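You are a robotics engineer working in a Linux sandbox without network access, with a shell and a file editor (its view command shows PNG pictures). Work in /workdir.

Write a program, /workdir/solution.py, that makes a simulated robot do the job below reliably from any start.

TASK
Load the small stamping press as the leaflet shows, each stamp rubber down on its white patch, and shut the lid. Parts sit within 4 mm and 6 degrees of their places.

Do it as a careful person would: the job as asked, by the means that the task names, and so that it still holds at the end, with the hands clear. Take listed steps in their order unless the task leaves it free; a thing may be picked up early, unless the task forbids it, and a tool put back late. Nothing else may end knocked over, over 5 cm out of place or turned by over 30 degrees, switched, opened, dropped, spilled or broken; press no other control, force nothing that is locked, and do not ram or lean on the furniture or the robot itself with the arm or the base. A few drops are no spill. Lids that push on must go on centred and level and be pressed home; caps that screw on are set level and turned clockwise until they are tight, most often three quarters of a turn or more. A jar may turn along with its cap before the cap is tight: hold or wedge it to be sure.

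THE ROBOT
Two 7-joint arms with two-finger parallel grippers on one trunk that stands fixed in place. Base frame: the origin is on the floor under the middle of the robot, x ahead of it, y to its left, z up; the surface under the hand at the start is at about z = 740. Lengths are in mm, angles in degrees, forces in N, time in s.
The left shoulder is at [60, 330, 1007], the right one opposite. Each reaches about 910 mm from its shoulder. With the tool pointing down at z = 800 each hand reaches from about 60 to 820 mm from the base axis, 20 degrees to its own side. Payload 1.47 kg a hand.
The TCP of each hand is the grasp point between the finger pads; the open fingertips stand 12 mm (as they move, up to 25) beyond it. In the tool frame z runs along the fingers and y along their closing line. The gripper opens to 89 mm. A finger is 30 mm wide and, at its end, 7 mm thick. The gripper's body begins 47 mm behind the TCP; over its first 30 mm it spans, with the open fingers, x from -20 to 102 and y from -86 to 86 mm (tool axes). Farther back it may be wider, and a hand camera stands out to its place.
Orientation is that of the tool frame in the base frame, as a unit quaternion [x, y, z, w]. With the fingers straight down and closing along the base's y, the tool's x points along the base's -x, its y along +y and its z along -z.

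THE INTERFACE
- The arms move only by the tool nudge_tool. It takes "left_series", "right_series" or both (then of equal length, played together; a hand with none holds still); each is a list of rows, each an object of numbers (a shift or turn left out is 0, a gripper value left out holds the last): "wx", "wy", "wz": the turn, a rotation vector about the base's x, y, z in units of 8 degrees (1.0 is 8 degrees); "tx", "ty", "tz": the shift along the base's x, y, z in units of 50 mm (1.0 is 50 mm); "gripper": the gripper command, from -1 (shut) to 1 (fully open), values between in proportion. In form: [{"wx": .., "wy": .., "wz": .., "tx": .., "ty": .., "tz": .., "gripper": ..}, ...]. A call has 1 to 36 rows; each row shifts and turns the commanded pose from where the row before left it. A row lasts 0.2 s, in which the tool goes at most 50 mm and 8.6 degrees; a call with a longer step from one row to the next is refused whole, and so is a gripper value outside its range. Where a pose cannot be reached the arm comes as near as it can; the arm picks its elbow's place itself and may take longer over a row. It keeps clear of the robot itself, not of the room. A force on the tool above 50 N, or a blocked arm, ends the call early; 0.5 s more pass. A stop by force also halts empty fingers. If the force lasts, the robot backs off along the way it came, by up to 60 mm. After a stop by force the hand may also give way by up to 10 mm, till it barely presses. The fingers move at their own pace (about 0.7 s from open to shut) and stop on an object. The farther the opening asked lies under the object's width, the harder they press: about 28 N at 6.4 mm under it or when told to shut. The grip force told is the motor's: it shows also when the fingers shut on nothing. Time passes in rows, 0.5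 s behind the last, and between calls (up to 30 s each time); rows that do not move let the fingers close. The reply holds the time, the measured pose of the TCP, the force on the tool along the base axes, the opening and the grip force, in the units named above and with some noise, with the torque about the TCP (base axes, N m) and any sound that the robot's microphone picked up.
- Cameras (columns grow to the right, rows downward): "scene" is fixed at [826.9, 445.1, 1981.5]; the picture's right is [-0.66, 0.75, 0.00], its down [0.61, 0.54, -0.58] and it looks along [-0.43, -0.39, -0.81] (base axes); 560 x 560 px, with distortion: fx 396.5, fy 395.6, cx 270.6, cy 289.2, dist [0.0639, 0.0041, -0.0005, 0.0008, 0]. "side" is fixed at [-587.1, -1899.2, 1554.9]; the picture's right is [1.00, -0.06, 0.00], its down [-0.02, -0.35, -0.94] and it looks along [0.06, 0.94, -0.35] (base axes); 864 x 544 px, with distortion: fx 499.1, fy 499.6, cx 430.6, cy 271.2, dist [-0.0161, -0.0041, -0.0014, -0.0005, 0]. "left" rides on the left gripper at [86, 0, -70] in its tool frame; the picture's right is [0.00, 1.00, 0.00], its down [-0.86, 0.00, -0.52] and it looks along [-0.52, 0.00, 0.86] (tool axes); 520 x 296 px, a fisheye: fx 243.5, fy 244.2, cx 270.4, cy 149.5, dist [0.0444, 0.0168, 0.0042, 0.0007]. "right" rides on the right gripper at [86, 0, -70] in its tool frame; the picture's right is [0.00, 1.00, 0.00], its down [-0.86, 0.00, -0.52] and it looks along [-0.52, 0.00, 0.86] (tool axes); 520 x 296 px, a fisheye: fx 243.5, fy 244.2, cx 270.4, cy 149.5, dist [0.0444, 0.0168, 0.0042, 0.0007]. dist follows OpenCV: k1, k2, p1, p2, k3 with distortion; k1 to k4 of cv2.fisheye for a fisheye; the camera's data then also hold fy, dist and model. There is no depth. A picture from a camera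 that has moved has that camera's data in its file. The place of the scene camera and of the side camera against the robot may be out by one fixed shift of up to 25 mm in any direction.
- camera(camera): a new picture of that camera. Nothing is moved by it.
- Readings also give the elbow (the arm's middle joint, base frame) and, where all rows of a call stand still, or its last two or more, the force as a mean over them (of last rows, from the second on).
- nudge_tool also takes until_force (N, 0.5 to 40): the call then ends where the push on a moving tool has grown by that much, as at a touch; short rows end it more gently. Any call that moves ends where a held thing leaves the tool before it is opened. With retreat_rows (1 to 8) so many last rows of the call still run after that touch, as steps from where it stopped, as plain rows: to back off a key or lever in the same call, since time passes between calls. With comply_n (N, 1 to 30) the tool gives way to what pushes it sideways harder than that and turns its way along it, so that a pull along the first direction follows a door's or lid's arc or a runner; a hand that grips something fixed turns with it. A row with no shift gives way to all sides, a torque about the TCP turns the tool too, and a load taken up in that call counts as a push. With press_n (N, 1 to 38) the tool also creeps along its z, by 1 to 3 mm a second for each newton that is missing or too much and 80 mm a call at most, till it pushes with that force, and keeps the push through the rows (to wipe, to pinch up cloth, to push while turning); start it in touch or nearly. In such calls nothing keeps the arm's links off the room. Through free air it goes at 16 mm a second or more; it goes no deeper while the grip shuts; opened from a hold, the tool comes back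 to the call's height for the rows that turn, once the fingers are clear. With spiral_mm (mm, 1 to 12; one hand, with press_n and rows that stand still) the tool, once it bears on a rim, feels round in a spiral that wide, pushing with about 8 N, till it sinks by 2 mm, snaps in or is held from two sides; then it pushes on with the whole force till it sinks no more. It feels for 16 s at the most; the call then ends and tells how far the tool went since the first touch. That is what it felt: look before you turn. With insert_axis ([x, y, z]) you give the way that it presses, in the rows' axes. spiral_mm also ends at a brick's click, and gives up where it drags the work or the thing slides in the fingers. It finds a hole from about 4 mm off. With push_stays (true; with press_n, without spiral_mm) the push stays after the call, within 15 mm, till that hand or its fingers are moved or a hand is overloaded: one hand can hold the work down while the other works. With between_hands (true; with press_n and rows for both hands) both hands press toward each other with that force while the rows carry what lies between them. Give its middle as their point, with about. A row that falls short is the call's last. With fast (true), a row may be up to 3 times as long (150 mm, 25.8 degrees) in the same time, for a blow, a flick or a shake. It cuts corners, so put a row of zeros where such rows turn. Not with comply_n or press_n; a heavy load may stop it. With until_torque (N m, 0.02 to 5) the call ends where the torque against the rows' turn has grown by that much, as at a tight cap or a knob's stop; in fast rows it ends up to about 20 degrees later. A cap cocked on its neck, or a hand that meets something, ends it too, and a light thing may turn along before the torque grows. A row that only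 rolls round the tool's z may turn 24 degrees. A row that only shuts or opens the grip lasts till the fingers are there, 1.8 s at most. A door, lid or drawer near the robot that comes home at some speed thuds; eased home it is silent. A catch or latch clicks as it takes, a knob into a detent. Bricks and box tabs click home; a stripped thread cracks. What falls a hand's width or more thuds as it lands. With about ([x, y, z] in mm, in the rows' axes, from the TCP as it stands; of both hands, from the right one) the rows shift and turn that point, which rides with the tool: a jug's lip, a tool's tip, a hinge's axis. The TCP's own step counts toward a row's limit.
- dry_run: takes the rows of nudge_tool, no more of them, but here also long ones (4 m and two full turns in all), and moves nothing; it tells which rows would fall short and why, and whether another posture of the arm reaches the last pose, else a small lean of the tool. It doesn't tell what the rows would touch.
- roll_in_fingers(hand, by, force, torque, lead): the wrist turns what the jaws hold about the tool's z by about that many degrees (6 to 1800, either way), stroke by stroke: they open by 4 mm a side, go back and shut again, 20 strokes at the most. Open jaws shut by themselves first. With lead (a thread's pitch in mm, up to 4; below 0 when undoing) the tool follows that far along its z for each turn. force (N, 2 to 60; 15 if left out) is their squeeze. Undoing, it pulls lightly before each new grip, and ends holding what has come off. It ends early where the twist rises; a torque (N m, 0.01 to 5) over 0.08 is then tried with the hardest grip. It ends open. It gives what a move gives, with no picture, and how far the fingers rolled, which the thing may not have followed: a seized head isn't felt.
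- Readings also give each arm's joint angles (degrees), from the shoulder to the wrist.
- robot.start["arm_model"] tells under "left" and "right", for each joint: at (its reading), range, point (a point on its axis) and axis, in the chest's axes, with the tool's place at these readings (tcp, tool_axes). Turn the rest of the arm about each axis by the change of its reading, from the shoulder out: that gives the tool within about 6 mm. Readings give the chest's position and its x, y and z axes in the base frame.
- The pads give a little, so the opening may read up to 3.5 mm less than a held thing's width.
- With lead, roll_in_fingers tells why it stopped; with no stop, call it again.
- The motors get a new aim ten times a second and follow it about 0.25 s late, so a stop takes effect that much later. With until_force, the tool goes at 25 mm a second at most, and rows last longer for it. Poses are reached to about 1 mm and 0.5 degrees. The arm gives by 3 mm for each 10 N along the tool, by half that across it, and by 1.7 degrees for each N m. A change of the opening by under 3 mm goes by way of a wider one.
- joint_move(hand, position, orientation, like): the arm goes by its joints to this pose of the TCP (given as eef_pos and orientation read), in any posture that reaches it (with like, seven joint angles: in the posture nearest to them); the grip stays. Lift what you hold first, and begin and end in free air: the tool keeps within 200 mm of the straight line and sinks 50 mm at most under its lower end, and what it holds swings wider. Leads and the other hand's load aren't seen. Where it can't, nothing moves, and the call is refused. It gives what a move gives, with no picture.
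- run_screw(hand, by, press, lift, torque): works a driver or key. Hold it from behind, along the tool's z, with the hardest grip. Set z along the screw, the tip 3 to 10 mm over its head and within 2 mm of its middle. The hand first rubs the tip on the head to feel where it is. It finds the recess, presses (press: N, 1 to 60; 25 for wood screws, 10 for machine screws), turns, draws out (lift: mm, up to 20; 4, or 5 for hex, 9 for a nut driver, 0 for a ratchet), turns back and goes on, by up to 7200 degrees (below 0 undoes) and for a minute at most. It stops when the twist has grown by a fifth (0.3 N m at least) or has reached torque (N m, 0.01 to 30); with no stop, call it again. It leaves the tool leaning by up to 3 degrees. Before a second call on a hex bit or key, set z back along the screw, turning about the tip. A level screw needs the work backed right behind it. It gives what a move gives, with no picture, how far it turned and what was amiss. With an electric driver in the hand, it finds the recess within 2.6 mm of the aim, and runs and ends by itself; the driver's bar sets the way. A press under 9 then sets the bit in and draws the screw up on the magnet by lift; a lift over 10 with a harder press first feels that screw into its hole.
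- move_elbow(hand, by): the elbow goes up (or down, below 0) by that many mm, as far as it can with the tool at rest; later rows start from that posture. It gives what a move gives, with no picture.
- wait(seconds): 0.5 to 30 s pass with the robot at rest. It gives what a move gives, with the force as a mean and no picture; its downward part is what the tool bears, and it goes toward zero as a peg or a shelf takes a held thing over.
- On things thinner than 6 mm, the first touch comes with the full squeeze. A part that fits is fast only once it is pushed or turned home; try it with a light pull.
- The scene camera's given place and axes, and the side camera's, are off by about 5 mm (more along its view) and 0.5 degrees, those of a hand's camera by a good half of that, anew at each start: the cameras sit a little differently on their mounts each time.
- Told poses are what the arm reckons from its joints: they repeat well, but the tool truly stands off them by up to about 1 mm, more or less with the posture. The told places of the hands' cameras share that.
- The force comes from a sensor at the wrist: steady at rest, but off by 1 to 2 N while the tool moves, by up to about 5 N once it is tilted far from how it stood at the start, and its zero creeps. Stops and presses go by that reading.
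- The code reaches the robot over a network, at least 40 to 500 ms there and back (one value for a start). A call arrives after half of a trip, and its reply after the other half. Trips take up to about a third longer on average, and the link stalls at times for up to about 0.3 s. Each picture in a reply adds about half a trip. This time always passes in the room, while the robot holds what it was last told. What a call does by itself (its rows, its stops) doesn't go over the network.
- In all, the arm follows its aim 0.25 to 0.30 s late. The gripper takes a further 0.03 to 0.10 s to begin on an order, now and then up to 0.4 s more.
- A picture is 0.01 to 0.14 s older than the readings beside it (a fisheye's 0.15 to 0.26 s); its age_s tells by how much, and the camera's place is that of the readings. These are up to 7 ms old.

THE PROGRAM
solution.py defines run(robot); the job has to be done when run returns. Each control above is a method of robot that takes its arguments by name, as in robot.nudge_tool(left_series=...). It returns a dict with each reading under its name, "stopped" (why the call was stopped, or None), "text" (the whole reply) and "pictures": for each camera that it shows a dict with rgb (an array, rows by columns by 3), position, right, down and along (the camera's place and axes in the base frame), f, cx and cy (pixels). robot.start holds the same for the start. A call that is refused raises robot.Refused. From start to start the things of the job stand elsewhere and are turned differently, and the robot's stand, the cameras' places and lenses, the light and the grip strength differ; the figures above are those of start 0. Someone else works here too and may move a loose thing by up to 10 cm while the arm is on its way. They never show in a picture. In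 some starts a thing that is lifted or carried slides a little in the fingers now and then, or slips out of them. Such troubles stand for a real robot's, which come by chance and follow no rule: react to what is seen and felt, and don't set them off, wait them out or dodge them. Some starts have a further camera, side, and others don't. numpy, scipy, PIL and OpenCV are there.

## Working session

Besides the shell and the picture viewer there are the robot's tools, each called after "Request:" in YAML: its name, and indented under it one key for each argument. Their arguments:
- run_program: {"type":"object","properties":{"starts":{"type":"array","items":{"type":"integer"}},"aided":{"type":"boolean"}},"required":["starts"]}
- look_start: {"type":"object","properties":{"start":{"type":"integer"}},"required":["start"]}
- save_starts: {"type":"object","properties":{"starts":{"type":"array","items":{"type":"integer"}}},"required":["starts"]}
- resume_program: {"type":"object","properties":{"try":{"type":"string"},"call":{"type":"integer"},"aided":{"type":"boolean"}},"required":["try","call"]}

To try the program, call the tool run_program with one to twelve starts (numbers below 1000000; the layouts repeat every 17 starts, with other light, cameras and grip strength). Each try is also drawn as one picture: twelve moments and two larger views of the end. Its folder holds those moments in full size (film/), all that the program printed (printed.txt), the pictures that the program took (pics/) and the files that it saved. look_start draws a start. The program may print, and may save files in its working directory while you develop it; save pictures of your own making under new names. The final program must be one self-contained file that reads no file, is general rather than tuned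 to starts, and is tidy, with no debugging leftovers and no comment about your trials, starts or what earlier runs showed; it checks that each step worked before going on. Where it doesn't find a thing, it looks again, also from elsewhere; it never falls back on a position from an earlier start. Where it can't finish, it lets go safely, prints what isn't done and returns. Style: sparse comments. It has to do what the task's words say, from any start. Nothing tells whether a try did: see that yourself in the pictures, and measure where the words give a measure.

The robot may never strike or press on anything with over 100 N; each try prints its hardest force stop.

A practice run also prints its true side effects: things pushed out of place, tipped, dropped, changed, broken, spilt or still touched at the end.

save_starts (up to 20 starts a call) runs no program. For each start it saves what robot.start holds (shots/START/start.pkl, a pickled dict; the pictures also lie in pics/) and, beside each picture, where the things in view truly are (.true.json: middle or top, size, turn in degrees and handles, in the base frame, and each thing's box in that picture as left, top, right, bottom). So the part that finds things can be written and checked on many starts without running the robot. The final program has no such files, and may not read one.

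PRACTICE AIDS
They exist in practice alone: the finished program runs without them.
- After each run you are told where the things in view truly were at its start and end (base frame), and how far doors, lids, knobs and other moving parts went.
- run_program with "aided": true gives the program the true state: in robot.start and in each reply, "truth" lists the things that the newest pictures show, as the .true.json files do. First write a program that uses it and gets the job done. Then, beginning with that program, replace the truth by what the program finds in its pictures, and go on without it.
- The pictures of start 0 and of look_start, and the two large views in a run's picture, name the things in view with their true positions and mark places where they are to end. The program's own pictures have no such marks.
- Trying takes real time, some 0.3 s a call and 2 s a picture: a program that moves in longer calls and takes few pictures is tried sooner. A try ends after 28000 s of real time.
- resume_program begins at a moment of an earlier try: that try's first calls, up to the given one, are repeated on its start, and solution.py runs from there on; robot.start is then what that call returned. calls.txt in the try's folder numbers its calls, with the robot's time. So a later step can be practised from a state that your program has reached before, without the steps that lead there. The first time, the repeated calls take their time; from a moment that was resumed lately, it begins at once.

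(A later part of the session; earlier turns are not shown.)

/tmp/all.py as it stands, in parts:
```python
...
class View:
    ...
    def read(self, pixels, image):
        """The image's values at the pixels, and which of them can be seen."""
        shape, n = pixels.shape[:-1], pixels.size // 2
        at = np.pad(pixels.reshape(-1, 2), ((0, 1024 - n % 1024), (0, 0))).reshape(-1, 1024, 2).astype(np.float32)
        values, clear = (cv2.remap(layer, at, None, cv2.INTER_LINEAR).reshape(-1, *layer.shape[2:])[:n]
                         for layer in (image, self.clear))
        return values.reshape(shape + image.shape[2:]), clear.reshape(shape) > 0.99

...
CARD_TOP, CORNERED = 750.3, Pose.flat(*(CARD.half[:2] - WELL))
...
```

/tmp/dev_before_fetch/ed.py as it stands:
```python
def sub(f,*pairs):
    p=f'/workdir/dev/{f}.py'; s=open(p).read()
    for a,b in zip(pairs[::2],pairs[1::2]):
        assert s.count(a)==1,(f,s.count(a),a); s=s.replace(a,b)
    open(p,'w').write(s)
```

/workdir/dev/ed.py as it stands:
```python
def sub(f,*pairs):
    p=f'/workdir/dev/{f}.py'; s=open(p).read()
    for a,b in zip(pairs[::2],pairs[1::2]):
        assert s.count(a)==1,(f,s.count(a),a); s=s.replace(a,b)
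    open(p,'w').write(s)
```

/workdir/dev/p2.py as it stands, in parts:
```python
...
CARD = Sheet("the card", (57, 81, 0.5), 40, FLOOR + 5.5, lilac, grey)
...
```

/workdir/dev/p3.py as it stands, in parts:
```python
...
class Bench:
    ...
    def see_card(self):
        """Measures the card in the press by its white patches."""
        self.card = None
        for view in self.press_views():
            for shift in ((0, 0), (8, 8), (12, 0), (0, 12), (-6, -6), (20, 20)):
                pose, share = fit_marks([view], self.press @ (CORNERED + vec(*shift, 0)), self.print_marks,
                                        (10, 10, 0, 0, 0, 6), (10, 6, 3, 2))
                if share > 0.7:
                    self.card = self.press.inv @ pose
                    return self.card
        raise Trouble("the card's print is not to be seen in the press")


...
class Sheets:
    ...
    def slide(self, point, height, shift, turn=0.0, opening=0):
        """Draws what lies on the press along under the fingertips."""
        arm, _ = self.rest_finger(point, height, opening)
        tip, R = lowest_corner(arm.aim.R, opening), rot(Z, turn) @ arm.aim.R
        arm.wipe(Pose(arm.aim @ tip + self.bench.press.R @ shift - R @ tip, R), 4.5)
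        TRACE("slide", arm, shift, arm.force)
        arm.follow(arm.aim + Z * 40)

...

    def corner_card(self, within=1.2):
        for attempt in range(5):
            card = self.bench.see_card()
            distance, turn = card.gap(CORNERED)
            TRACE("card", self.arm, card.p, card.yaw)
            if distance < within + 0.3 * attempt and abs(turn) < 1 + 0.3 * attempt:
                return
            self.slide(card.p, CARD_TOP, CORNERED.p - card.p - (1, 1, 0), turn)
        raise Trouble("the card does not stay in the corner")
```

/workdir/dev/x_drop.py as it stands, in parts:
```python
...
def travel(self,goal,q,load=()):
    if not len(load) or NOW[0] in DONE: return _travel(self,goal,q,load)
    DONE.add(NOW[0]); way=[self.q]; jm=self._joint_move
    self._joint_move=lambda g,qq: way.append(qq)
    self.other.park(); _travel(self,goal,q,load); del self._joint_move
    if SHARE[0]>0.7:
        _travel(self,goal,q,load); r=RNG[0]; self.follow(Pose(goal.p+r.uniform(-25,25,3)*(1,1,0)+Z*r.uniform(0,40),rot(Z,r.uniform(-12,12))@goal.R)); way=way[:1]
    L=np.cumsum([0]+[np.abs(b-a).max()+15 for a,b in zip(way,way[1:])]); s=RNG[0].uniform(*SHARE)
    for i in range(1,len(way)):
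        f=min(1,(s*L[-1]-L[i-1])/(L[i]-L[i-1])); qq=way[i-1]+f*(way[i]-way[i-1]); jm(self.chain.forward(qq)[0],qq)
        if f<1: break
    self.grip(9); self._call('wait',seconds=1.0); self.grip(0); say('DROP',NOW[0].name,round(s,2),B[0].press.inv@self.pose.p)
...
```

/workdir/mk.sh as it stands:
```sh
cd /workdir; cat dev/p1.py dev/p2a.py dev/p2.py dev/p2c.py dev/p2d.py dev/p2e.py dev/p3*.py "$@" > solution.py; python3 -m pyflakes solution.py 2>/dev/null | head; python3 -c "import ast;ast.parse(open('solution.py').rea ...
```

Request:
run_program:
  starts: [118,119,120,122,123]
  aided: true

```text
start 118: the program ran to its end; ended at 652 s after 379 calls; force stops 0; side effects: none; picture: runs/041_start118/film.png
truly, at the start (base frame, mm): small stamping press middle [448.0, -65.0, 749.0], turned 74.0 degrees; daisy rubber stamp middle [695.0, 312.0, 752.0], turned 90.0 degrees; butterfly rubber stamp middle [695.0, 248.0, 752.0], turned 90.0 degrees; star rubber stamp middle [697.0, 184.0, 752.0], turned 90.0 degrees; leaf rubber stamp middle [628.0, 320.0, 752.0], turned 90.0 degrees; heart rubber stamp middle [628.0, 272.0, 752.0], turned 90.0 degrees; greeting rubber stamp middle [628.0, 198.0, 752.0], turned 90.0 degrees; teal magnet middle [594.0, 246.0, 752.0], turned -94.0 degrees; teal magnet middle [645.0, -36.0, 744.0], turned -112.0 degrees; teal magnet middle [540.0, 395.0, 744.0], turned -12.0 degrees; teal magnet middle [637.0, 136.0, 749.0], turned -156.0 degrees; lilac card panel middle [620.0, -346.0, 803.0], turned -95.0 degrees; magnetic grid sheet middle [616.0, -386.0, 820.0], turned -95.0 degrees; thick foam pad middle [613.0, -426.0, 820.0], turned 85.0 degrees; small press lid middle [499.0, 117.0, 760.0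], turned to 178.0 degrees (shut 0.0, open 178.0); stamp board middle [610.0, 250.0, 744.0], turned -90.0 degrees
truly, at the end (base frame, mm): small stamping press middle [448.0, -65.0, 749.0], turned 74.0 degrees; daisy rubber stamp middle [695.0, 312.0, 752.0], turned 90.0 degrees; butterfly rubber stamp middle [695.0, 248.0, 752.0], turned 90.0 degrees; star rubber stamp middle [697.0, 184.0, 752.0], turned 90.0 degrees; leaf rubber stamp middle [628.0, 320.0, 752.0], turned 90.0 degrees; heart rubber stamp middle [628.0, 272.0, 752.0], turned 90.0 degrees; greeting rubber stamp middle [628.0, 198.0, 752.0], turned 90.0 degrees; teal magnet middle [594.0, 246.0, 752.0], turned -94.0 degrees; teal magnet middle [645.0, -36.0, 744.0], turned -112.0 degrees; teal magnet middle [540.0, 395.0, 744.0], turned -12.0 degrees; teal magnet middle [637.0, 136.0, 749.0], turned -156.0 degrees; lilac card panel middle [468.0, -74.0, 757.0], turned 59.0 degrees; magnetic grid sheet middle [447.0, -69.0, 749.0], turned 74.0 degrees; thick foam pad middle [448.0, -68.0, 746.0], turned 74.0 degrees; small press lid middle [499.0, 117.0, 760.0], turned to 178.0 degrees (shut 0.0, open 178.0); sheet holder middle [616.0, -386.0, 756.0], turned -95.0 degrees
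truly, parts that move: small press lid turns from 0 (shut) to 178 (open) degrees: 178 at the start, 178 to 178 on the way, 178 at the end
fo1.1 gr0.6 li20.2/y-15/t5 te282.2/y-6 te261.2/y-6 te212.2/y84 te125.4/y84 st337.5/y-164 bu407.0/y-149 da499.3/y-164 gr323.2/y-164 le477.8/y176 he398.9/y-164 lid[178.0] 110miss 322miss 483miss

start 119: the program ran to its end; ended at 131 s after 80 calls; force stops 0; side effects: none; picture: runs/041_start119/film.png
truly, at the start (base frame, mm): small stamping press middle [484.0, 15.0, 749.0], turned 122.0 degrees; daisy rubber stamp middle [695.0, 362.0, 752.0], turned 90.0 degrees; butterfly rubber stamp middle [695.0, 298.0, 752.0], turned 90.0 degrees; star rubber stamp middle [697.0, 234.0, 752.0], turned 90.0 degrees; leaf rubber stamp middle [628.0, 370.0, 752.0], turned 90.0 degrees; heart rubber stamp middle [628.0, 322.0, 752.0], turned 90.0 degrees; greeting rubber stamp middle [628.0, 248.0, 752.0], turned 90.0 degrees; teal magnet middle [599.0, 461.0, 744.0], turned -16.0 degrees; teal magnet middle [710.0, 146.0, 744.0], turned -157.0 degrees; teal magnet middle [531.0, 409.0, 751.0], turned 55.0 degrees; teal magnet middle [775.0, 287.0, 744.0], turned -21.0 degrees; lilac card panel middle [618.0, -277.0, 803.0], turned -98.0 degrees; magnetic grid sheet middle [613.0, -316.0, 820.0], turned -98.0 degrees; thick foam pad middle [608.0, -356.0, 820.0], turned 82.0 degrees; small press lid middle [384.0, 176.0, 760.0], turned to 178.0 degrees (shut 0.0, open 178.0); sheet holder middle [613.0, -316.0, 756.0], turned -98.0 degrees
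truly, at the end (base frame, mm): small stamping press middle [484.0, 15.0, 749.0], turned 122.0 degrees; daisy rubber stamp middle [695.0, 362.0, 752.0], turned 90.0 degrees; butterfly rubber stamp middle [695.0, 298.0, 752.0], turned 90.0 degrees; star rubber stamp middle [697.0, 234.0, 752.0], turned 90.0 degrees; leaf rubber stamp middle [628.0, 370.0, 752.0], turned 90.0 degrees; heart rubber stamp middle [628.0, 322.0, 752.0], turned 90.0 degrees; greeting rubber stamp middle [628.0, 248.0, 752.0], turned 90.0 degrees; teal magnet middle [599.0, 461.0, 744.0], turned -16.0 degrees; teal magnet middle [710.0, 146.0, 744.0], turned -157.0 degrees; teal magnet middle [531.0, 409.0, 751.0], turned 55.0 degrees; teal magnet middle [775.0, 287.0, 744.0], turned -21.0 degrees; lilac card panel middle [618.0, -277.0, 803.0], turned 82.0 degrees; magnetic grid sheet middle [613.0, -316.0, 820.0], turned 82.0 degrees; thick foam pad middle [529.0, -66.0, 760.0], turned -54.0 degrees; small press lid middle [384.0, 176.0, 760.0], turned to 178.0 degrees (shut 0.0, open 178.0); stamp board middle [610.0, 300.0, 744.0], turned -90.0 degrees
truly, parts that move: small press lid turns from 0 (shut) to 178 (open) degrees: 178 at the start, 178 to 178 on the way, 178 at the end
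fo90.3/y4 gr358.9/y-40/t90 li307.4/y-40/t90 te332.8/y81 te330.6/y81 te292.3/y-9 te204.1/y-9 st290.8/y148 bu385.3/y163 da448.4/y148 gr220.5/y148 le394.9/y128 he324.9/y148 lid[178.0] 109miss

start 120: the program ran to its end; ended at 708 s after 387 calls; force stops 0; side effects: none; picture: runs/041_start120/film.png
truly, at the start (base frame, mm): small stamping press middle [651.0, 10.0, 749.0], turned 151.0 degrees; daisy rubber stamp middle [745.0, 362.0, 752.0], turned 90.0 degrees; butterfly rubber stamp middle [745.0, 298.0, 752.0], turned 90.0 degrees; star rubber stamp middle [746.0, 234.0, 752.0], turned 90.0 degrees; leaf rubber stamp middle [678.0, 370.0, 752.0], turned 90.0 degrees; heart rubber stamp middle [677.0, 322.0, 752.0], turned 90.0 degrees; greeting rubber stamp middle [678.0, 248.0, 752.0], turned 90.0 degrees; teal magnet middle [695.0, 438.0, 744.0], turned -176.0 degrees; teal magnet middle [804.0, 289.0, 744.0], turned 93.0 degrees; teal magnet middle [511.0, 318.0, 744.0], turned 170.0 degrees; teal magnet middle [562.0, 440.0, 744.0], turned -29.0 degrees; lilac card panel middle [636.0, -300.0, 803.0], turned -86.0 degrees; magnetic grid sheet middle [639.0, -340.0, 820.0], turned -86.0 degrees; thick foam pad middle [642.0, -380.0, 820.0], turned 94.0 degrees; small press lid middle [486.0, 103.0, 760.0], turned to 178.0 degrees (shut 0.0, open 178.0); sheet holder middle [639.0, -340.0, 756.0], turned -86.0 degrees
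truly, at the end (base frame, mm): small stamping press middle [651.0, 10.0, 749.0], turned 151.0 degrees; daisy rubber stamp middle [745.0, 362.0, 752.0], turned 90.0 degrees; butterfly rubber stamp middle [745.0, 298.0, 752.0], turned 90.0 degrees; star rubber stamp middle [746.0, 234.0, 752.0], turned 90.0 degrees; leaf rubber stamp middle [678.0, 370.0, 752.0], turned 90.0 degrees; heart rubber stamp middle [677.0, 322.0, 752.0], turned 90.0 degrees; greeting rubber stamp middle [678.0, 248.0, 752.0], turned 90.0 degrees; teal magnet middle [695.0, 438.0, 744.0], turned -176.0 degrees; teal magnet middle [804.0, 289.0, 744.0], turned 93.0 degrees; teal magnet middle [511.0, 318.0, 744.0], turned 170.0 degrees; teal magnet middle [562.0, 440.0, 744.0], turned -29.0 degrees; lilac card panel middle [638.0, 21.0, 754.0], turned 153.0 degrees; magnetic grid sheet middle [655.0, 8.0, 749.0], turned 151.0 degrees; thick foam pad middle [655.0, 9.0, 746.0], turned -29.0 degrees; small press lid middle [486.0, 103.0, 760.0], turned to 178.0 degrees (shut 0.0, open 178.0); press leaflet middle [905.0, 15.0, 873.0], turned -90.0 degrees
truly, parts that move: small press lid turns from 0 (shut) to 178 (open) degrees: 178 at the start, 178 to 178 on the way, 178 at the end
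fo1.2 gr1.0 li41.2/y3/t4 te390.9/y-57 te377.6/y20 te323.9/y-70 te257.8/y33 st229.6/y120 bu338.2/y135 da400.6/y120 gr183.4/y120 le222.3/y-80/t0 he293.5/y120 lid[178.0] 126miss 487miss 673miss

start 122: the program ran to its end; ended at 687 s after 334 calls; force stops 0; side effects: none; picture: runs/041_start122/film.png
truly, at the start (base frame, mm): small stamping press middle [501.0, -25.0, 749.0], turned 129.0 degrees; daisy rubber stamp middle [695.0, 362.0, 752.0], turned 90.0 degrees; butterfly rubber stamp middle [695.0, 298.0, 752.0], turned 90.0 degrees; star rubber stamp middle [696.0, 234.0, 752.0], turned 90.0 degrees; leaf rubber stamp middle [628.0, 370.0, 752.0], turned 90.0 degrees; heart rubber stamp middle [627.0, 322.0, 752.0], turned 90.0 degrees; greeting rubber stamp middle [628.0, 248.0, 752.0], turned 90.0 degrees; teal magnet middle [472.0, 434.0, 744.0], turned 150.0 degrees; teal magnet middle [580.0, 421.0, 744.0], turned -23.0 degrees; teal magnet middle [698.0, 107.0, 744.0], turned -117.0 degrees; teal magnet middle [438.0, 375.0, 744.0], turned -105.0 degrees; lilac card panel middle [581.0, -286.0, 803.0], turned -93.0 degrees; magnetic grid sheet middle [579.0, -326.0, 820.0], turned -93.0 degrees; thick foam pad middle [577.0, -366.0, 820.0], turned 87.0 degrees; small press lid middle [382.0, 122.0, 760.0], turned to 178.0 degrees (shut 0.0, open 178.0); sheet holder middle [579.0, -326.0, 756.0], turned -93.0 degrees
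truly, at the end (base frame, mm): small stamping press middle [502.0, -25.0, 749.0], turned 129.0 degrees; daisy rubber stamp middle [695.0, 362.0, 752.0], turned 90.0 degrees; butterfly rubber stamp middle [695.0, 298.0, 752.0], turned 90.0 degrees; star rubber stamp middle [696.0, 234.0, 752.0], turned 90.0 degrees; leaf rubber stamp middle [628.0, 370.0, 752.0], turned 90.0 degrees; heart rubber stamp middle [627.0, 322.0, 752.0], turned 90.0 degrees; greeting rubber stamp middle [628.0, 248.0, 752.0], turned 90.0 degrees; teal magnet middle [472.0, 434.0, 744.0], turned 150.0 degrees; teal magnet middle [580.0, 421.0, 744.0], turned -23.0 degrees; teal magnet middle [698.0, 107.0, 744.0], turned -117.0 degrees; lilac card panel middle [525.0, -30.0, 750.0], turned 127.0 degrees; magnetic grid sheet middle [505.0, -28.0, 749.0], turned 129.0 degrees; thick foam pad middle [504.0, -29.0, 746.0], turned 129.0 degrees; small press lid middle [382.0, 122.0, 760.0], turned to 178.0 degrees (shut 0.0, open 178.0); sheet holder middle [579.0, -326.0, 756.0], turned -93.0 degrees; press leaflet middle [861.0, 14.0, 873.0], turned -87.0 degrees
truly, parts that move: small press lid turns from 0 (shut) to 178 (open) degrees: 178 at the start, 178 to 178 on the way, 178 at the end
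fo1.3 gr0.8 li4.5/y-2 te305.7/y-66 te305.8/y-66 te269.9/y24 te183.6/y24 st308.9/y141 bu409.1/y156 da473.5/y141 gr246.1/y141 le422.6/y121 he353.0/y141 lid[178.0] 131miss 357miss 551miss

start 123: the program ran to its end; ended at 603 s after 319 calls; force stops 0; side effects: none; picture: runs/041_start123/film.png
truly, at the start (base frame, mm): small stamping press middle [579.0, -95.0, 749.0], turned 160.0 degrees; daisy rubber stamp middle [745.0, 262.0, 752.0], turned 90.0 degrees; butterfly rubber stamp middle [745.0, 198.0, 752.0], turned 90.0 degrees; star rubber stamp middle [746.0, 134.0, 752.0], turned 90.0 degrees; leaf rubber stamp middle [678.0, 270.0, 752.0], turned 90.0 degrees; heart rubber stamp middle [677.0, 222.0, 752.0], turned 90.0 degrees; greeting rubber stamp middle [678.0, 148.0, 752.0], turned 90.0 degrees; teal magnet middle [490.0, 216.0, 744.0], turned -36.0 degrees; teal magnet middle [818.0, 175.0, 744.0], turned -98.0 degrees; teal magnet middle [596.0, 347.0, 744.0], turned -79.0 degrees; teal magnet middle [520.0, 339.0, 744.0], turned -15.0 degrees; lilac card panel middle [698.0, -392.0, 803.0], turned -96.0 degrees; magnetic grid sheet middle [693.0, -432.0, 820.0], turned -96.0 degrees; thick foam pad middle [689.0, -472.0, 820.0], turned 84.0 degrees; small press lid middle [400.0, -31.0, 760.0], turned to 178.0 degrees (shut 0.0, open 178.0); stamp board middle [660.0, 200.0, 744.0], turned -90.0 degrees
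truly, at the end (base frame, mm): small stamping press middle [579.0, -95.0, 749.0], turned 160.0 degrees; daisy rubber stamp middle [745.0, 262.0, 752.0], turned 90.0 degrees; butterfly rubber stamp middle [745.0, 198.0, 752.0], turned 90.0 degrees; star rubber stamp middle [746.0, 134.0, 752.0], turned 90.0 degrees; leaf rubber stamp middle [678.0, 270.0, 752.0], turned 90.0 degrees; heart rubber stamp middle [677.0, 222.0, 752.0], turned 90.0 degrees; greeting rubber stamp middle [678.0, 148.0, 752.0], turned 90.0 degrees; teal magnet middle [490.0, 216.0, 744.0], turned -36.0 degrees; teal magnet middle [818.0, 175.0, 744.0], turned -98.0 degrees; teal magnet middle [596.0, 347.0, 744.0], turned -79.0 degrees; teal magnet middle [520.0, 339.0, 744.0], turned -15.0 degrees; lilac card panel middle [553.0, -60.0, 758.0], turned 162.0 degrees; magnetic grid sheet middle [582.0, -96.0, 749.0], turned 160.0 degrees; thick foam pad middle [581.0, -97.0, 746.0], turned 160.0 degrees; small press lid middle [400.0, -31.0, 760.0], turned to 178.0 degrees (shut 0.0, open 178.0); press leaflet middle [911.0, -90.0, 873.0], turned -88.0 degrees
truly, parts that move: small press lid turns from 0 (shut) to 178 (open) degrees: 178 at the start, 178 to 178 on the way, 178 at the end
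fo1.5 gr0.3 li58.7 te407.3/y-16 te378.1/y-16 te325.1/y74 te248.3/y74 st274.2/y110 bu374.9/y125 da416.6/y110 gr186.1/y110 le292.5/y-88/t0 he299.5/y110 lid[178.0] 141miss 380miss 564miss
```

```bash
cd /workdir; for d in runs/041*; do echo $d; grep "DROP\|true\|fallen\|TROUBLE\|OK\|STOP\|REFUS\|feel \[0. 0.\]\|card \[\|slide" $d/trace.txt | cut -c1-105 | sed 's/  r o.*|/ |/; s/  r o.*//' | head -36; done
```

```text
runs/041_start118
DROP the foam pad 0.98 [ 30.  -16.1 954. ]
124 feel [0. 0.] 12.0
   true [ 35.6  -2.4 760. ] y-4 t6
138 fallen [ 35.4  -3.9 760.9] -4.1 [ 0.1 -0.   1. ]
157 slide [-35.4   2.5  -0. ] [0.7 1.3 3.8] |thick  [ 31.4   0.7 755. ] y0 t7
170 feel [0. 0.] 6.2
212 slide [-20.  -0.  -0.] [0.5 1.5 4.1] |thick  [ 13.9  -0.1 754. ] y0 t6
227 feel [0. 0.] 7.1
269 slide [-20.  -0.  -0.] [ 0.  -0.5  0. ] |thick  [  0.6  -0.8 746. ] y0 t0
284 feel [0. 0.] -0.54
OK the foam pad
DROP the grid sheet 0.88 [ 14.7  15.6 934.3]
337 feel [0. 0.] 8.9
   true [  5.6  30.5 759. ] y0 t0
350 fallen [  5.7  29.3 759.9] -0.44 [-0.  0.  1.]
370 slide [ -5.6 -29.3  -0. ] [ 1.1 -0.6  0.3] |magnet [ -0.5   3.  754. ] y0 t3
384 feel [0. 0.] 4.5
435 slide [ -0. -20.  -0.] [-1.3 -0.1  4.5] |magnet [  0.6  -0.8 749. ] y0 t0
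450 feel [0. 0.] -0.94
OK the grid sheet
DROP the card 0.85 [ 23.8 -30.5 918.4]
509 card [  7.7 -25.1   0. ] -15.7 |press  [ 108.8 -396.3  873. ] y-166 t0
524 slide [-26.7   6.1  -0. ] [ 1.2 -0.3  4.2] |lilac  [  1.6 -22.4 757. ] y-16 t5
542 card [  0.6 -24.6   0. ] -16.1
558 slide [-19.6   5.6  -0. ] [ 1.2 -0.1  4.3] |magnet [  0.3   0.1 749. ] y0 t0
576 card [  0.4 -24.1   0. ] -15.8
592 slide [-19.4   5.1  -0. ] [-0.1 -0.1  5.3] |lilac  [  1.3 -21.4 756. ] y-15 t5
610 card [  0.2 -23.5   0. ] -15.6 |lilac  [  1.3 -21.4 757. ] y-15 t5
626 slide [-19.2   4.5  -0. ] [1.2 0.  4.4] |lilac  [  0.4 -21.7 756. ] y-15 t5
632 card [ -0.1 -21.1   0. ] -15.1 |lilac  [  0.4 -21.7 757. ] y-15 t5
647 slide [-18.9   2.1  -0. ] [0.6 0.2 3.9] |magnet [ -0.6  -0.1 749. ] y0 t0
TROUBLE the card does not stay in the corner
runs/041_start119
DROP the foam pad 0.83 [ 44.6   0.7 949.8]
127 feel [0. 0.] -4.3
TROUBLE the foam pad is not in the well
runs/041_start120
REFUSED joint_move it found no way there; nothing moved
REFUSED joint_move it found no way there; nothing moved
REFUSED joint_move it found no way there; nothing moved
REFUSED joint_move it found no way there; nothing moved
REFUSED joint_move it found no way there; nothing moved
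REFUSED joint_move it found no way there; nothing moved
REFUSED joint_move it found no way there; nothing moved
REFUSED joint_move it found no way there; nothing moved
REFUSED joint_move it found no way there; nothing moved
REFUSED joint_move it found no way there; nothing moved
DROP the foam pad 0.96 [ 29.  -20.9 956.8]
142 feel [0. 0.] 2.7
204 slide [20.  0.  0.] [ 0.4 -1.7  4.3] |thick  [-45.7   0.1 756. ] y-180 t172
219 feel [0. 0.] 4.1
281 slide [20.  0.  0.] [ 1.1 -1.1  4.1] |thick  [-30.5  -0.6 755. ] y-180 t173
297 feel [0. 0.] 5.5
355 slide [20.  0.  0.] [-0.6 -1.8  4.7] |thick  [-13.   -1.1 753. ] y-180 t174
371 feel [0. 0.] 6.4
427 slide [20.  0.  0.] [-3.  -1.8  5.6] |thick  [ -0.5  -1.1 746. ] y179 t180
444 feel [0. 0.] -0.94
OK the foam pad
DROP the grid sheet 0.96 [ 28.9  10.9 930.5]
505 feel [0. 0.] 8.5
   true [ 10.3  10.9 759. ] y-4 t0
519 fallen [ 10.2  11.2 760.7] -4.4 [0. 0. 1.]
540 slide [ -9.7 -11.6  -0. ] [-0.2  0.2  3.7] |magnet [ -0.6   1.2 754. ] y-1 t3
555 feel [0. 0.] 4.2
611 slide [ -0. -20.  -0.] [-0.7 -3.1  3.7]  l o0.0 |magnet [ -1.   -0.2 749. ] y0 t0 |cut-ou [ 67.1  52.
628 feel [0. 0.] -2.1  l o0.0
OK the grid sheet
DROP the card 0.96 [ -4.6  -7.9 918.5]
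TROUBLE the card's print is not to be seen in the press
runs/041_start122
DROP the foam pad 0.83 [ 20.7  -4.5 964.6]
148 feel [0. 0.] 13.6
   true [ 31.7  -1.8 760. ] y9 t1
165 fallen [ 32.1  -1.9 760.9] 8.8 [ 0. -0.  1.]
186 slide [-31.8   4.3  -0. ] [-1.8 -0.3  4.8] |thick  [  1.5  -0.9 760. ] y2 t0
200 feel [0. 0.] 13.3
   true [  0.9  -0.1 760. ] y2 t0
216 fallen [  1.8  -0.1 761.3] 0.76 [ 0. -0.  1.]
238 slide [-1.8  0.1 -0. ] [-0.8  1.   3.7] |thick  [  0.7  -0.3 760. ] y1 t0
252 feel [0. 0.] 13.6
   true [  0.5  -1.4 746. ] y-0 t0
268 fallen [ -0.2  -1.4 758.2] -0.26 [0. 0. 1.]
291 slide [ 0.2  1.4 -0. ] [-1.7 -0.9  4.6] |thick  [  0.1  -1.1 746. ] y0 t0
309 feel [0. 0.] -0.64
OK the foam pad
DROP the grid sheet 1.02 [ 16.1  -1.7 950.9]
376 feel [0. 0.] 8.7
   true [ 25.1  15.  759. ] y12 t3
392 fallen [ 24.6  14.4 760.4] 12.1 [0. 0. 1.]
414 slide [-25.9 -11.7  -0. ] [-2.5 -0.9  5.3] |magnet [  4.3  -0.6 754. ] y0 t4
430 feel [0. 0.] 4.0
487 slide [-20.  -0.  -0.] [-2.3  0.7  5.3] |thick  [ -1.5   0.
505 feel [0. 0.] -0.94
OK the grid sheet
DROP the card 0.9 [  8.1 -15.2 919.8]
560 card [-2.2 -8.  -0. ] -8.2
580 slide [-16.8 -11.    0. ] [-1.7  1.1  3.4] |lilac  [-12.2 -13.  750. ] y-5 t0
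586 card [-11.4 -13.1  -0. ] -4.6
605 slide [-7.6 -5.9  0. ] [-2.6  0.   5.9] |magnet [ -1.3  -1
612 card [-12.1 -13.6  -0. ] -4.2 |magnet [ -1.3  -1.2 749. ] y0 t0
631 slide [-6.9 -5.4  0. ] [-2.7 -0.7  4.4] |lilac  [-13.5 -14.6 750. ] y-4 t0
637 card [-12.7 -14.1  -0. ] -3.7
656 slide [-6.3 -4.9  0. ] [-2.4  0.7  4.2] |lilac  [-14.1 -15.4 750. ] y-3 t0
662 card [-13.5 -14.5  -0. ] -3.1
681 slide [-5.5 -4.5  0. ] [-2.6  0.2  4.6] |lilac  [-14.9 -14.
TROUBLE the card does not stay in the corner
runs/041_start123
REFUSED joint_move it found no way there; nothing moved
REFUSED joint_move it found no way there; nothing moved
REFUSED joint_move it found no way there; nothing moved
REFUSED joint_move it found no way there; nothing moved
REFUSED joint_move it found no way there; nothing moved
REFUSED joint_move it found no way there; nothing moved
REFUSED joint_move it found no way there; nothing moved
REFUSED joint_move it found no way there; nothing moved
DROP the foam pad 0.97 [ 24.3 -26.4 965. ]
157 feel [0. 0.] 11.9
   true [ 34.6 -26.3 761. ] y-11 t1
172 fallen [ 34.8 -26.2 761.7] -10.8 [ 0. -0.  1.]
194 slide [-37.   22.7  -0. ] [-0.8  0.6  5.4] |press  [-306.8
208 feel [0. 0.] 13.8
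   true [  2.1  -4.3 760. ] y-0 t0
224 fallen [  2.7  -2.8 762.8] -0.43 [-0. -0.  1.]
246 slide [-2.7  2.7 -0. ] [-1.4 -0.7  5. ] |thick  [  0.4  -3.2 753. ] y0 t4
262 feel [0. 0.] 7.8
310 slide [ 0. 20.  0.] [0.3 3.5 4.2] |thick  [  0.9   1.2 746. ] y0 t0
328 feel [0. 0.] -0.04
OK the foam pad
DROP the grid sheet 0.91 [ 28.2 -29.3 934.8]
396 feel [0. 0.] 9.3
   true [  5.1 -17.6 759. ] y2 t0
412 fallen [  5.4 -17.6 761. ] 1.5 [ 0. -0.  1.]
434 slide [-5.1 17.7 -0. ] [0.1 2.3 4. ] |magnet [ -0.1  -7.7 754. ] y0 t3
451 feel [0. 0.] 4.8
504 slide [ 0. 20.  0.] [0.6 2.4 4. ] |magnet [  0.3  -0.1 749. ] y0 t0
522 feel [0. 0.] -0.34
OK the grid sheet
DROP the card 1.01 [ 15.4 -34.6 954.5]
TROUBLE the card's print is not to be seen in the press
```

```bash
cd /workdir; cat > /tmp/e.py <<'EOF'
exec(open('dev/ed.py').read())
sub('p3',
'''            for shift in ((0, 0), (8, 8), (12, 0), (0, 12), (-6, -6), (20, 20)):
''','''            for shift in sorted(itertools.product(range(-20, 61, 10), repeat=2), key=np.linalg.norm):
''',
'''    def corner_card(self, within=1.2):
        for attempt in range(5):
''','''    def corner_card(self, within=1.2):
        """A card that lies askew or on the rim is first straightened in the middle of the well."""
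        for attempt in range(6):
''',
'''            if distance < within + 0.3 * attempt and abs(turn) < 1 + 0.3 * attempt:
                return
            self.slide(card.p, CARD_TOP, CORNERED.p - card.p - (1, 1, 0), turn)
''','''            if distance < within + 0.25 * attempt and abs(turn) < 1 + 0.1 * attempt:
                return
            stuck = not self.bench.placed and (abs(turn) > 2 or (card.p - CORNERED.p).min() < -2.5)
            self.slide(card.p, CARD_TOP, (0 if stuck else CORNERED.p - (1.5, 1.5, 0)) - card.p, turn, 50)
''')
sub('x_drop',"    if not len(load) or NOW[0] in DONE:","    if not len(load) or NOW[0] in DONE or NOW[0] not in (CARD,):")
EOF
python3 /tmp/e.py; sh mk.sh dev/x3.py dev/x_drop.py; grep -h REFUSED runs/03[5-7]*/trace.txt | sort | uniq -c; grep -c REFUSED runs/037*/trace.txt | tr '\n' ' '
```

```text
     38 REFUSED joint_move it found no way there; nothing moved
runs/037_start100/trace.txt:0 runs/037_start101/trace.txt:0 runs/037_start102/trace.txt:0 runs/037_start103/trace.txt:10 runs/037_start104/trace.txt:0 runs/037_start105/trace.txt:0 runs/037_start106/trace.txt:7 runs/037_start107/trace.txt:0 runs/037_start108/trace.txt:0 runs/037_start109/trace.txt:0 runs/037_start95/trace.txt:0 runs/037_start99/trace.txt:0 
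```

Request:
run_program:
  starts: [118,120,122,124]
  aided: true

```text
start 118: the program ran to its end; ended at 360 s after 211 calls; force stops 0; side effects: none; picture: runs/042_start118/film.png
truly, at the start (base frame, mm): small stamping press middle [448.0, -65.0, 749.0], turned 74.0 degrees; daisy rubber stamp middle [695.0, 312.0, 752.0], turned 90.0 degrees; butterfly rubber stamp middle [695.0, 248.0, 752.0], turned 90.0 degrees; star rubber stamp middle [697.0, 184.0, 752.0], turned 90.0 degrees; leaf rubber stamp middle [628.0, 320.0, 752.0], turned 90.0 degrees; heart rubber stamp middle [628.0, 272.0, 752.0], turned 90.0 degrees; greeting rubber stamp middle [628.0, 198.0, 752.0], turned 90.0 degrees; teal magnet middle [594.0, 246.0, 752.0], turned -94.0 degrees; teal magnet middle [645.0, -36.0, 744.0], turned -112.0 degrees; teal magnet middle [540.0, 395.0, 744.0], turned -12.0 degrees; teal magnet middle [637.0, 136.0, 749.0], turned -156.0 degrees; lilac card panel middle [620.0, -346.0, 803.0], turned -95.0 degrees; magnetic grid sheet middle [616.0, -386.0, 820.0], turned -95.0 degrees; thick foam pad middle [613.0, -426.0, 820.0], turned 85.0 degrees; small press lid middle [499.0, 117.0, 760.0], turned to 178.0 degrees (shut 0.0, open 178.0); stamp board middle [610.0, 250.0, 744.0], turned -90.0 degrees
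truly, at the end (base frame, mm): small stamping press middle [448.0, -65.0, 749.0], turned 74.0 degrees; daisy rubber stamp middle [695.0, 312.0, 752.0], turned 90.0 degrees; butterfly rubber stamp middle [695.0, 248.0, 752.0], turned 90.0 degrees; star rubber stamp middle [697.0, 184.0, 752.0], turned 90.0 degrees; leaf rubber stamp middle [628.0, 320.0, 752.0], turned 90.0 degrees; heart rubber stamp middle [628.0, 272.0, 752.0], turned 90.0 degrees; greeting rubber stamp middle [628.0, 198.0, 752.0], turned 90.0 degrees; teal magnet middle [594.0, 246.0, 752.0], turned -94.0 degrees; teal magnet middle [645.0, -36.0, 744.0], turned -112.0 degrees; teal magnet middle [540.0, 395.0, 744.0], turned -12.0 degrees; teal magnet middle [637.0, 136.0, 749.0], turned -156.0 degrees; lilac card panel middle [459.0, -91.0, 750.0], turned 74.0 degrees; magnetic grid sheet middle [446.0, -69.0, 749.0], turned 74.0 degrees; thick foam pad middle [446.0, -68.0, 746.0], turned 74.0 degrees; small press lid middle [499.0, 117.0, 760.0], turned to 178.0 degrees (shut 0.0, open 178.0); sheet holder middle [616.0, -386.0, 756.0], turned -95.0 degrees
truly, parts that move: small press lid turns from 0 (shut) to 178 (open) degrees: 178 at the start, 178 to 178 on the way, 178 at the end
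fo1.1 gr1.2 li0.6 te282.1/y-6 te261.5/y-6 te212.6/y84 te125.5/y84 st337.4/y-164 bu407.3/y-149 da499.4/y-164 gr322.6/y-164 le477.5/y176 he398.6/y-164 lid[178.0] 284miss

start 120: the program ran to its end; ended at 591 s after 287 calls; force stops 0; side effects: none; picture: runs/042_start120/film.png
truly, at the start (base frame, mm): small stamping press middle [651.0, 10.0, 749.0], turned 151.0 degrees; daisy rubber stamp middle [745.0, 362.0, 752.0], turned 90.0 degrees; butterfly rubber stamp middle [745.0, 298.0, 752.0], turned 90.0 degrees; star rubber stamp middle [746.0, 234.0, 752.0], turned 90.0 degrees; leaf rubber stamp middle [678.0, 370.0, 752.0], turned 90.0 degrees; heart rubber stamp middle [677.0, 322.0, 752.0], turned 90.0 degrees; greeting rubber stamp middle [678.0, 248.0, 752.0], turned 90.0 degrees; teal magnet middle [695.0, 438.0, 744.0], turned -176.0 degrees; teal magnet middle [804.0, 289.0, 744.0], turned 93.0 degrees; teal magnet middle [511.0, 318.0, 744.0], turned 170.0 degrees; teal magnet middle [562.0, 440.0, 744.0], turned -29.0 degrees; lilac card panel middle [636.0, -300.0, 803.0], turned -86.0 degrees; magnetic grid sheet middle [639.0, -340.0, 820.0], turned -86.0 degrees; thick foam pad middle [642.0, -380.0, 820.0], turned 94.0 degrees; small press lid middle [486.0, 103.0, 760.0], turned to 178.0 degrees (shut 0.0, open 178.0); sheet holder middle [639.0, -340.0, 756.0], turned -86.0 degrees
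truly, at the end (base frame, mm): small stamping press middle [652.0, 10.0, 749.0], turned 151.0 degrees; daisy rubber stamp middle [745.0, 362.0, 752.0], turned 90.0 degrees; butterfly rubber stamp middle [745.0, 298.0, 752.0], turned 90.0 degrees; star rubber stamp middle [746.0, 234.0, 752.0], turned 90.0 degrees; leaf rubber stamp middle [678.0, 370.0, 752.0], turned 90.0 degrees; heart rubber stamp middle [677.0, 322.0, 752.0], turned 90.0 degrees; greeting rubber stamp middle [678.0, 248.0, 752.0], turned 90.0 degrees; teal magnet middle [695.0, 438.0, 744.0], turned -176.0 degrees; teal magnet middle [804.0, 289.0, 744.0], turned 93.0 degrees; teal magnet middle [511.0, 318.0, 744.0], turned 170.0 degrees; teal magnet middle [562.0, 440.0, 744.0], turned -29.0 degrees; lilac card panel middle [656.0, 9.0, 750.0], turned 148.0 degrees; magnetic grid sheet middle [655.0, 8.0, 749.0], turned 151.0 degrees; thick foam pad middle [655.0, 8.0, 746.0], turned 151.0 degrees; small press lid middle [486.0, 103.0, 760.0], turned to 178.0 degrees (shut 0.0, open 178.0); press leaflet middle [905.0, 15.0, 873.0], turned -90.0 degrees
truly, parts that move: small press lid turns from 0 (shut) to 178 (open) degrees: 178 at the start, 178 to 178 on the way, 178 at the end
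fo0.3 gr0.3 li24.3/y-3 te390.3/y-58 te378.1/y19 te324.4/y-71 te257.5/y32 st229.3/y119 bu338.0/y134 da400.2/y119 gr183.3/y119 le221.5/y-81/t0 he293.4/y119 lid[178.0] 381miss

start 122: the program ran to its end; ended at 483 s after 226 calls; force stops 0; side effects: none; picture: runs/042_start122/film.png
truly, at the start (base frame, mm): small stamping press middle [501.0, -25.0, 749.0], turned 129.0 degrees; daisy rubber stamp middle [695.0, 362.0, 752.0], turned 90.0 degrees; butterfly rubber stamp middle [695.0, 298.0, 752.0], turned 90.0 degrees; star rubber stamp middle [696.0, 234.0, 752.0], turned 90.0 degrees; leaf rubber stamp middle [628.0, 370.0, 752.0], turned 90.0 degrees; heart rubber stamp middle [627.0, 322.0, 752.0], turned 90.0 degrees; greeting rubber stamp middle [628.0, 248.0, 752.0], turned 90.0 degrees; teal magnet middle [472.0, 434.0, 744.0], turned 150.0 degrees; teal magnet middle [580.0, 421.0, 744.0], turned -23.0 degrees; teal magnet middle [698.0, 107.0, 744.0], turned -117.0 degrees; teal magnet middle [438.0, 375.0, 744.0], turned -105.0 degrees; lilac card panel middle [581.0, -286.0, 803.0], turned -93.0 degrees; magnetic grid sheet middle [579.0, -326.0, 820.0], turned -93.0 degrees; thick foam pad middle [577.0, -366.0, 820.0], turned 87.0 degrees; small press lid middle [382.0, 122.0, 760.0], turned to 178.0 degrees (shut 0.0, open 178.0); sheet holder middle [579.0, -326.0, 756.0], turned -93.0 degrees
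truly, at the end (base frame, mm): small stamping press middle [502.0, -25.0, 749.0], turned 129.0 degrees; daisy rubber stamp middle [695.0, 362.0, 752.0], turned 90.0 degrees; butterfly rubber stamp middle [695.0, 298.0, 752.0], turned 90.0 degrees; star rubber stamp middle [696.0, 234.0, 752.0], turned 90.0 degrees; leaf rubber stamp middle [628.0, 370.0, 752.0], turned 90.0 degrees; heart rubber stamp middle [627.0, 322.0, 752.0], turned 90.0 degrees; greeting rubber stamp middle [628.0, 248.0, 752.0], turned 90.0 degrees; teal magnet middle [472.0, 434.0, 744.0], turned 150.0 degrees; teal magnet middle [580.0, 421.0, 744.0], turned -23.0 degrees; teal magnet middle [698.0, 107.0, 744.0], turned -117.0 degrees; teal magnet middle [438.0, 375.0, 744.0], turned -105.0 degrees; lilac card panel middle [528.0, -29.0, 750.0], turned 129.0 degrees; magnetic grid sheet middle [505.0, -28.0, 749.0], turned 129.0 degrees; thick foam pad middle [503.0, -28.0, 746.0], turned 129.0 degrees; small press lid middle [382.0, 122.0, 760.0], turned to 178.0 degrees (shut 0.0, open 178.0); sheet holder middle [579.0, -326.0, 756.0], turned -93.0 degrees
truly, parts that move: small press lid turns from 0 (shut) to 178 (open) degrees: 178 at the start, 178 to 178 on the way, 178 at the end
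fo1.2 gr0.8 li2.0 te305.6/y-66 te305.8/y-66 te269.9/y24 te183.7/y24 st308.9/y141 bu409.1/y156 da473.5/y141 gr246.0/y141 le422.4/y121 he352.9/y141 lid[178.0] 344miss

start 124: the program ran to its end; ended at 423 s after 233 calls; force stops 0; side effects: none; picture: runs/042_start124/film.png
truly, at the start (base frame, mm): small stamping press middle [678.0, -73.0, 749.0], turned -90.0 degrees; daisy rubber stamp middle [745.0, 262.0, 752.0], turned 90.0 degrees; butterfly rubber stamp middle [745.0, 198.0, 752.0], turned 90.0 degrees; star rubber stamp middle [746.0, 134.0, 752.0], turned 90.0 degrees; leaf rubber stamp middle [678.0, 270.0, 752.0], turned 90.0 degrees; heart rubber stamp middle [677.0, 222.0, 752.0], turned 90.0 degrees; greeting rubber stamp middle [678.0, 148.0, 752.0], turned 90.0 degrees; teal magnet middle [707.0, 355.0, 744.0], turned -148.0 degrees; teal magnet middle [523.0, 306.0, 744.0], turned -122.0 degrees; teal magnet middle [800.0, 170.0, 746.0], turned -96.0 degrees; teal magnet middle [552.0, 90.0, 751.0], turned 95.0 degrees; lilac card panel middle [639.0, -412.0, 803.0], turned -78.0 degrees; magnetic grid sheet middle [648.0, -451.0, 820.0], turned -78.0 degrees; thick foam pad middle [657.0, -490.0, 820.0], turned 102.0 degrees; stamp board middle [660.0, 200.0, 744.0], turned -90.0 degrees; small press lid middle [678.0, -262.0, 760.0], turned to 178.0 degrees (shut 0.0, open 178.0)
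truly, at the end (base frame, mm): small stamping press middle [678.0, -73.0, 749.0], turned -90.0 degrees; daisy rubber stamp middle [745.0, 262.0, 752.0], turned 90.0 degrees; butterfly rubber stamp middle [745.0, 198.0, 752.0], turned 90.0 degrees; star rubber stamp middle [746.0, 134.0, 752.0], turned 90.0 degrees; leaf rubber stamp middle [678.0, 270.0, 752.0], turned 90.0 degrees; heart rubber stamp middle [677.0, 222.0, 752.0], turned 90.0 degrees; greeting rubber stamp middle [678.0, 148.0, 752.0], turned 90.0 degrees; teal magnet middle [523.0, 306.0, 744.0], turned -122.0 degrees; teal magnet middle [800.0, 170.0, 746.0], turned -96.0 degrees; teal magnet middle [552.0, 90.0, 751.0], turned 95.0 degrees; lilac card panel middle [679.0, -70.0, 750.0], turned -95.0 degrees; magnetic grid sheet middle [678.0, -69.0, 749.0], turned -90.0 degrees; thick foam pad middle [677.0, -69.0, 746.0], turned -90.0 degrees; small press lid middle [678.0, -262.0, 760.0], turned to 178.0 degrees (shut 0.0, open 178.0); press leaflet middle [905.0, -85.0, 873.0], turned -90.0 degrees; stamp board middle [660.0, 200.0, 744.0], turned -90.0 degrees
truly, parts that move: small press lid turns from 0 (shut) to 178 (open) degrees: 178 at the start, 178 to 178 on the way, 178 at the end
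fo1.1 gr0.5 li26.5/y-5 te202.6/y-6/t90 te256.0/y-6/t90 te255.4/y-85/t19 te214.2/y-85/t19 st231.4 bu280.4/y15 da294.8 gr215.8 le288.4/y-20 he274.7 lid[178.0] 280miss
```

```bash
cd /workdir; for d in runs/042*; do echo $d; grep "DROP\|true\|fallen\|TROUBLE\|OK\|STOP\|card \[\|slide" $d/trace.txt | cut -c1-105 | sed 's/  r o.*|/ |/; s/  r o.*//' | head -36; done
```

```text
runs/042_start118
OK the foam pad
OK the grid sheet
DROP the card 0.96 [ 37.7  -4.4 919.6]
290 card [17.4  8.7  0. ] 1.2
312 slide [-36.9 -28.2  -0. ] [-0.1  0.7  4.8] |lilac  [-12.  -14.8 750. ] y0 t0
317 card [-12.4 -14.4  -0. ] -0.36 |lilac  [-13.  -15.1 750. ] y0 t0
334 slide [-7.1 -5.1  0. ] [-0.7  0.8  4.1] |lilac  [-16.3 -18.2 750. ] y0 t0
338 card [-16.2 -17.7   0. ] 0.19
355 slide [-3.3 -1.8 -0. ] [-0.2  1.1  5.1] |lilac  [-18.5 -17.7 750. ] y0 t0
360 card [-18.1 -17.6  -0. ] 0.13
OK the card
runs/042_start120
223 slide [-20.  -0.  -0.] [-3.1  1.5  4.9]  l o0.0 |thick  [ -1.5   0.7 746. ] y0 t0 |cut-ou [ 67.1  52.
OK the foam pad
OK the grid sheet
DROP the card 1.03 [ 10.7 -16.1 953.8]
439 card [ 35.9 -10.1   0. ] -11.2
465 slide [-35.9  10.1  -0. ] [-0.9 -0.6  2.8] |lilac  [  7.6  -1.2 750. ] y-7 t0
470 card [ 8.3 -1.1  0. ] -6.7
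490 slide [-8.3  1.1 -0. ] [-1.6  0.5  4.8] |lilac  [  1.8  -1.  750. ] y-5 t0
495 card [ 2.7 -0.6  0. ] -4.6
515 slide [-2.7  0.6 -0. ] [-1.1  0.8  4.3] |lilac  [ -1.4  -1.5 750. ] y-4 t0
520 card [-0.8 -1.   0. ] -3.3
539 slide [ 0.8  1.  -0. ] [1.  0.3 4.2] |lilac  [ -0.5  -1.1 750. ] y-3 t0
544 card [-0.2 -0.6  0. ] -2.8 |lilac  [ -1.   -0.2 750. ] y-3 t0
563 slide [ 0.2  0.6 -0. ] [-0.8  0.2  4.4] |lilac  [ -1.4  -1
568 card [-1.1 -1.9  0. ] -2.7
586 slide [ 1.1  1.9 -0. ] [-0.1  0.2  5.4]
TROUBLE the card does not stay in the corner
runs/042_start122
OK the foam pad
OK the grid sheet
DROP the card 0.98 [ 47.  -15.4 922.8]
352 card [26.9  1.1  0. ] 1.4
377 slide [-46.4 -20.6  -0. ] [-1.7  0.6  4.3] |lilac  [ -1.3 -15.4 750. ] y0 t0
382 card [ -1.5 -14.8  -0. ] -0.42 |lilac  [ -2.1 -14.8 750. ] y0 t0
401 slide [-18.   -4.7   0. ] [-2.2  0.9  4.5] |lilac  [-13.8 -18.2 750. ] y0 t0
407 card [-14.  -17.5  -0. ] -0.03 |lilac  [-14.6 -17.5 750. ] y0 t0
426 slide [-5.5 -2.   0. ] [-2.6  0.   4.1] |magnet [ -1.3  -1
432 card [-14.6 -17.6  -0. ] -0.02
450 slide [-4.9 -1.9  0. ] [-1.6  0.   5. ] |lilac  [-16.  -17
456 card [-15.7 -17.5  -0. ] 0.01
475 slide [-3.8 -2.   0. ] [-2.5  0.3  3.9]
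481 card [-16.5 -17.6  -0. ] -0.05
OK the card
runs/042_start124
OK the foam pad
OK the grid sheet
DROP the card 1.0 [ 26.3 -15.6 914.5]
285 card [ 8.7 -8.5  0. ] -11.0
303 slide [-8.7  8.5 -0. ] [-1.1 -1.   4.1] |magnet [ -1.5   
307 card [ 1.1  1.1 -0. ] -6.8
326 slide [-1.1 -1.1  0. ] [-0.3  0.1  4.3] |lilac  [  0.5   1.  750. ] y-6 t0
331 card [ 1.1  1.5 -0. ] -6.6
348 slide [-1.1 -1.5  0. ] [0.3 0.1 4.3] |lilac  [  1.5   0.  750. ] y-6 t0
353 card [ 1.8  0.5 -0. ] -6.0
372 slide [-1.8 -0.5  0. ] [ 0.7 -0.9  4. ] |lilac  [  0.5   2.  750. ] y-6 t0
376 card [ 1.1  1.4 -0. ] -5.7
394 slide [-1.1 -1.4  0. ] [ 1.3 -0.1  4.8]
399 card [ 1.1  0.5 -0. ] -5.3
418 slide [-1.1 -0.5  0. ] [-0.9 -1.1  4.9]
TROUBLE the card does not stay in the corner
```

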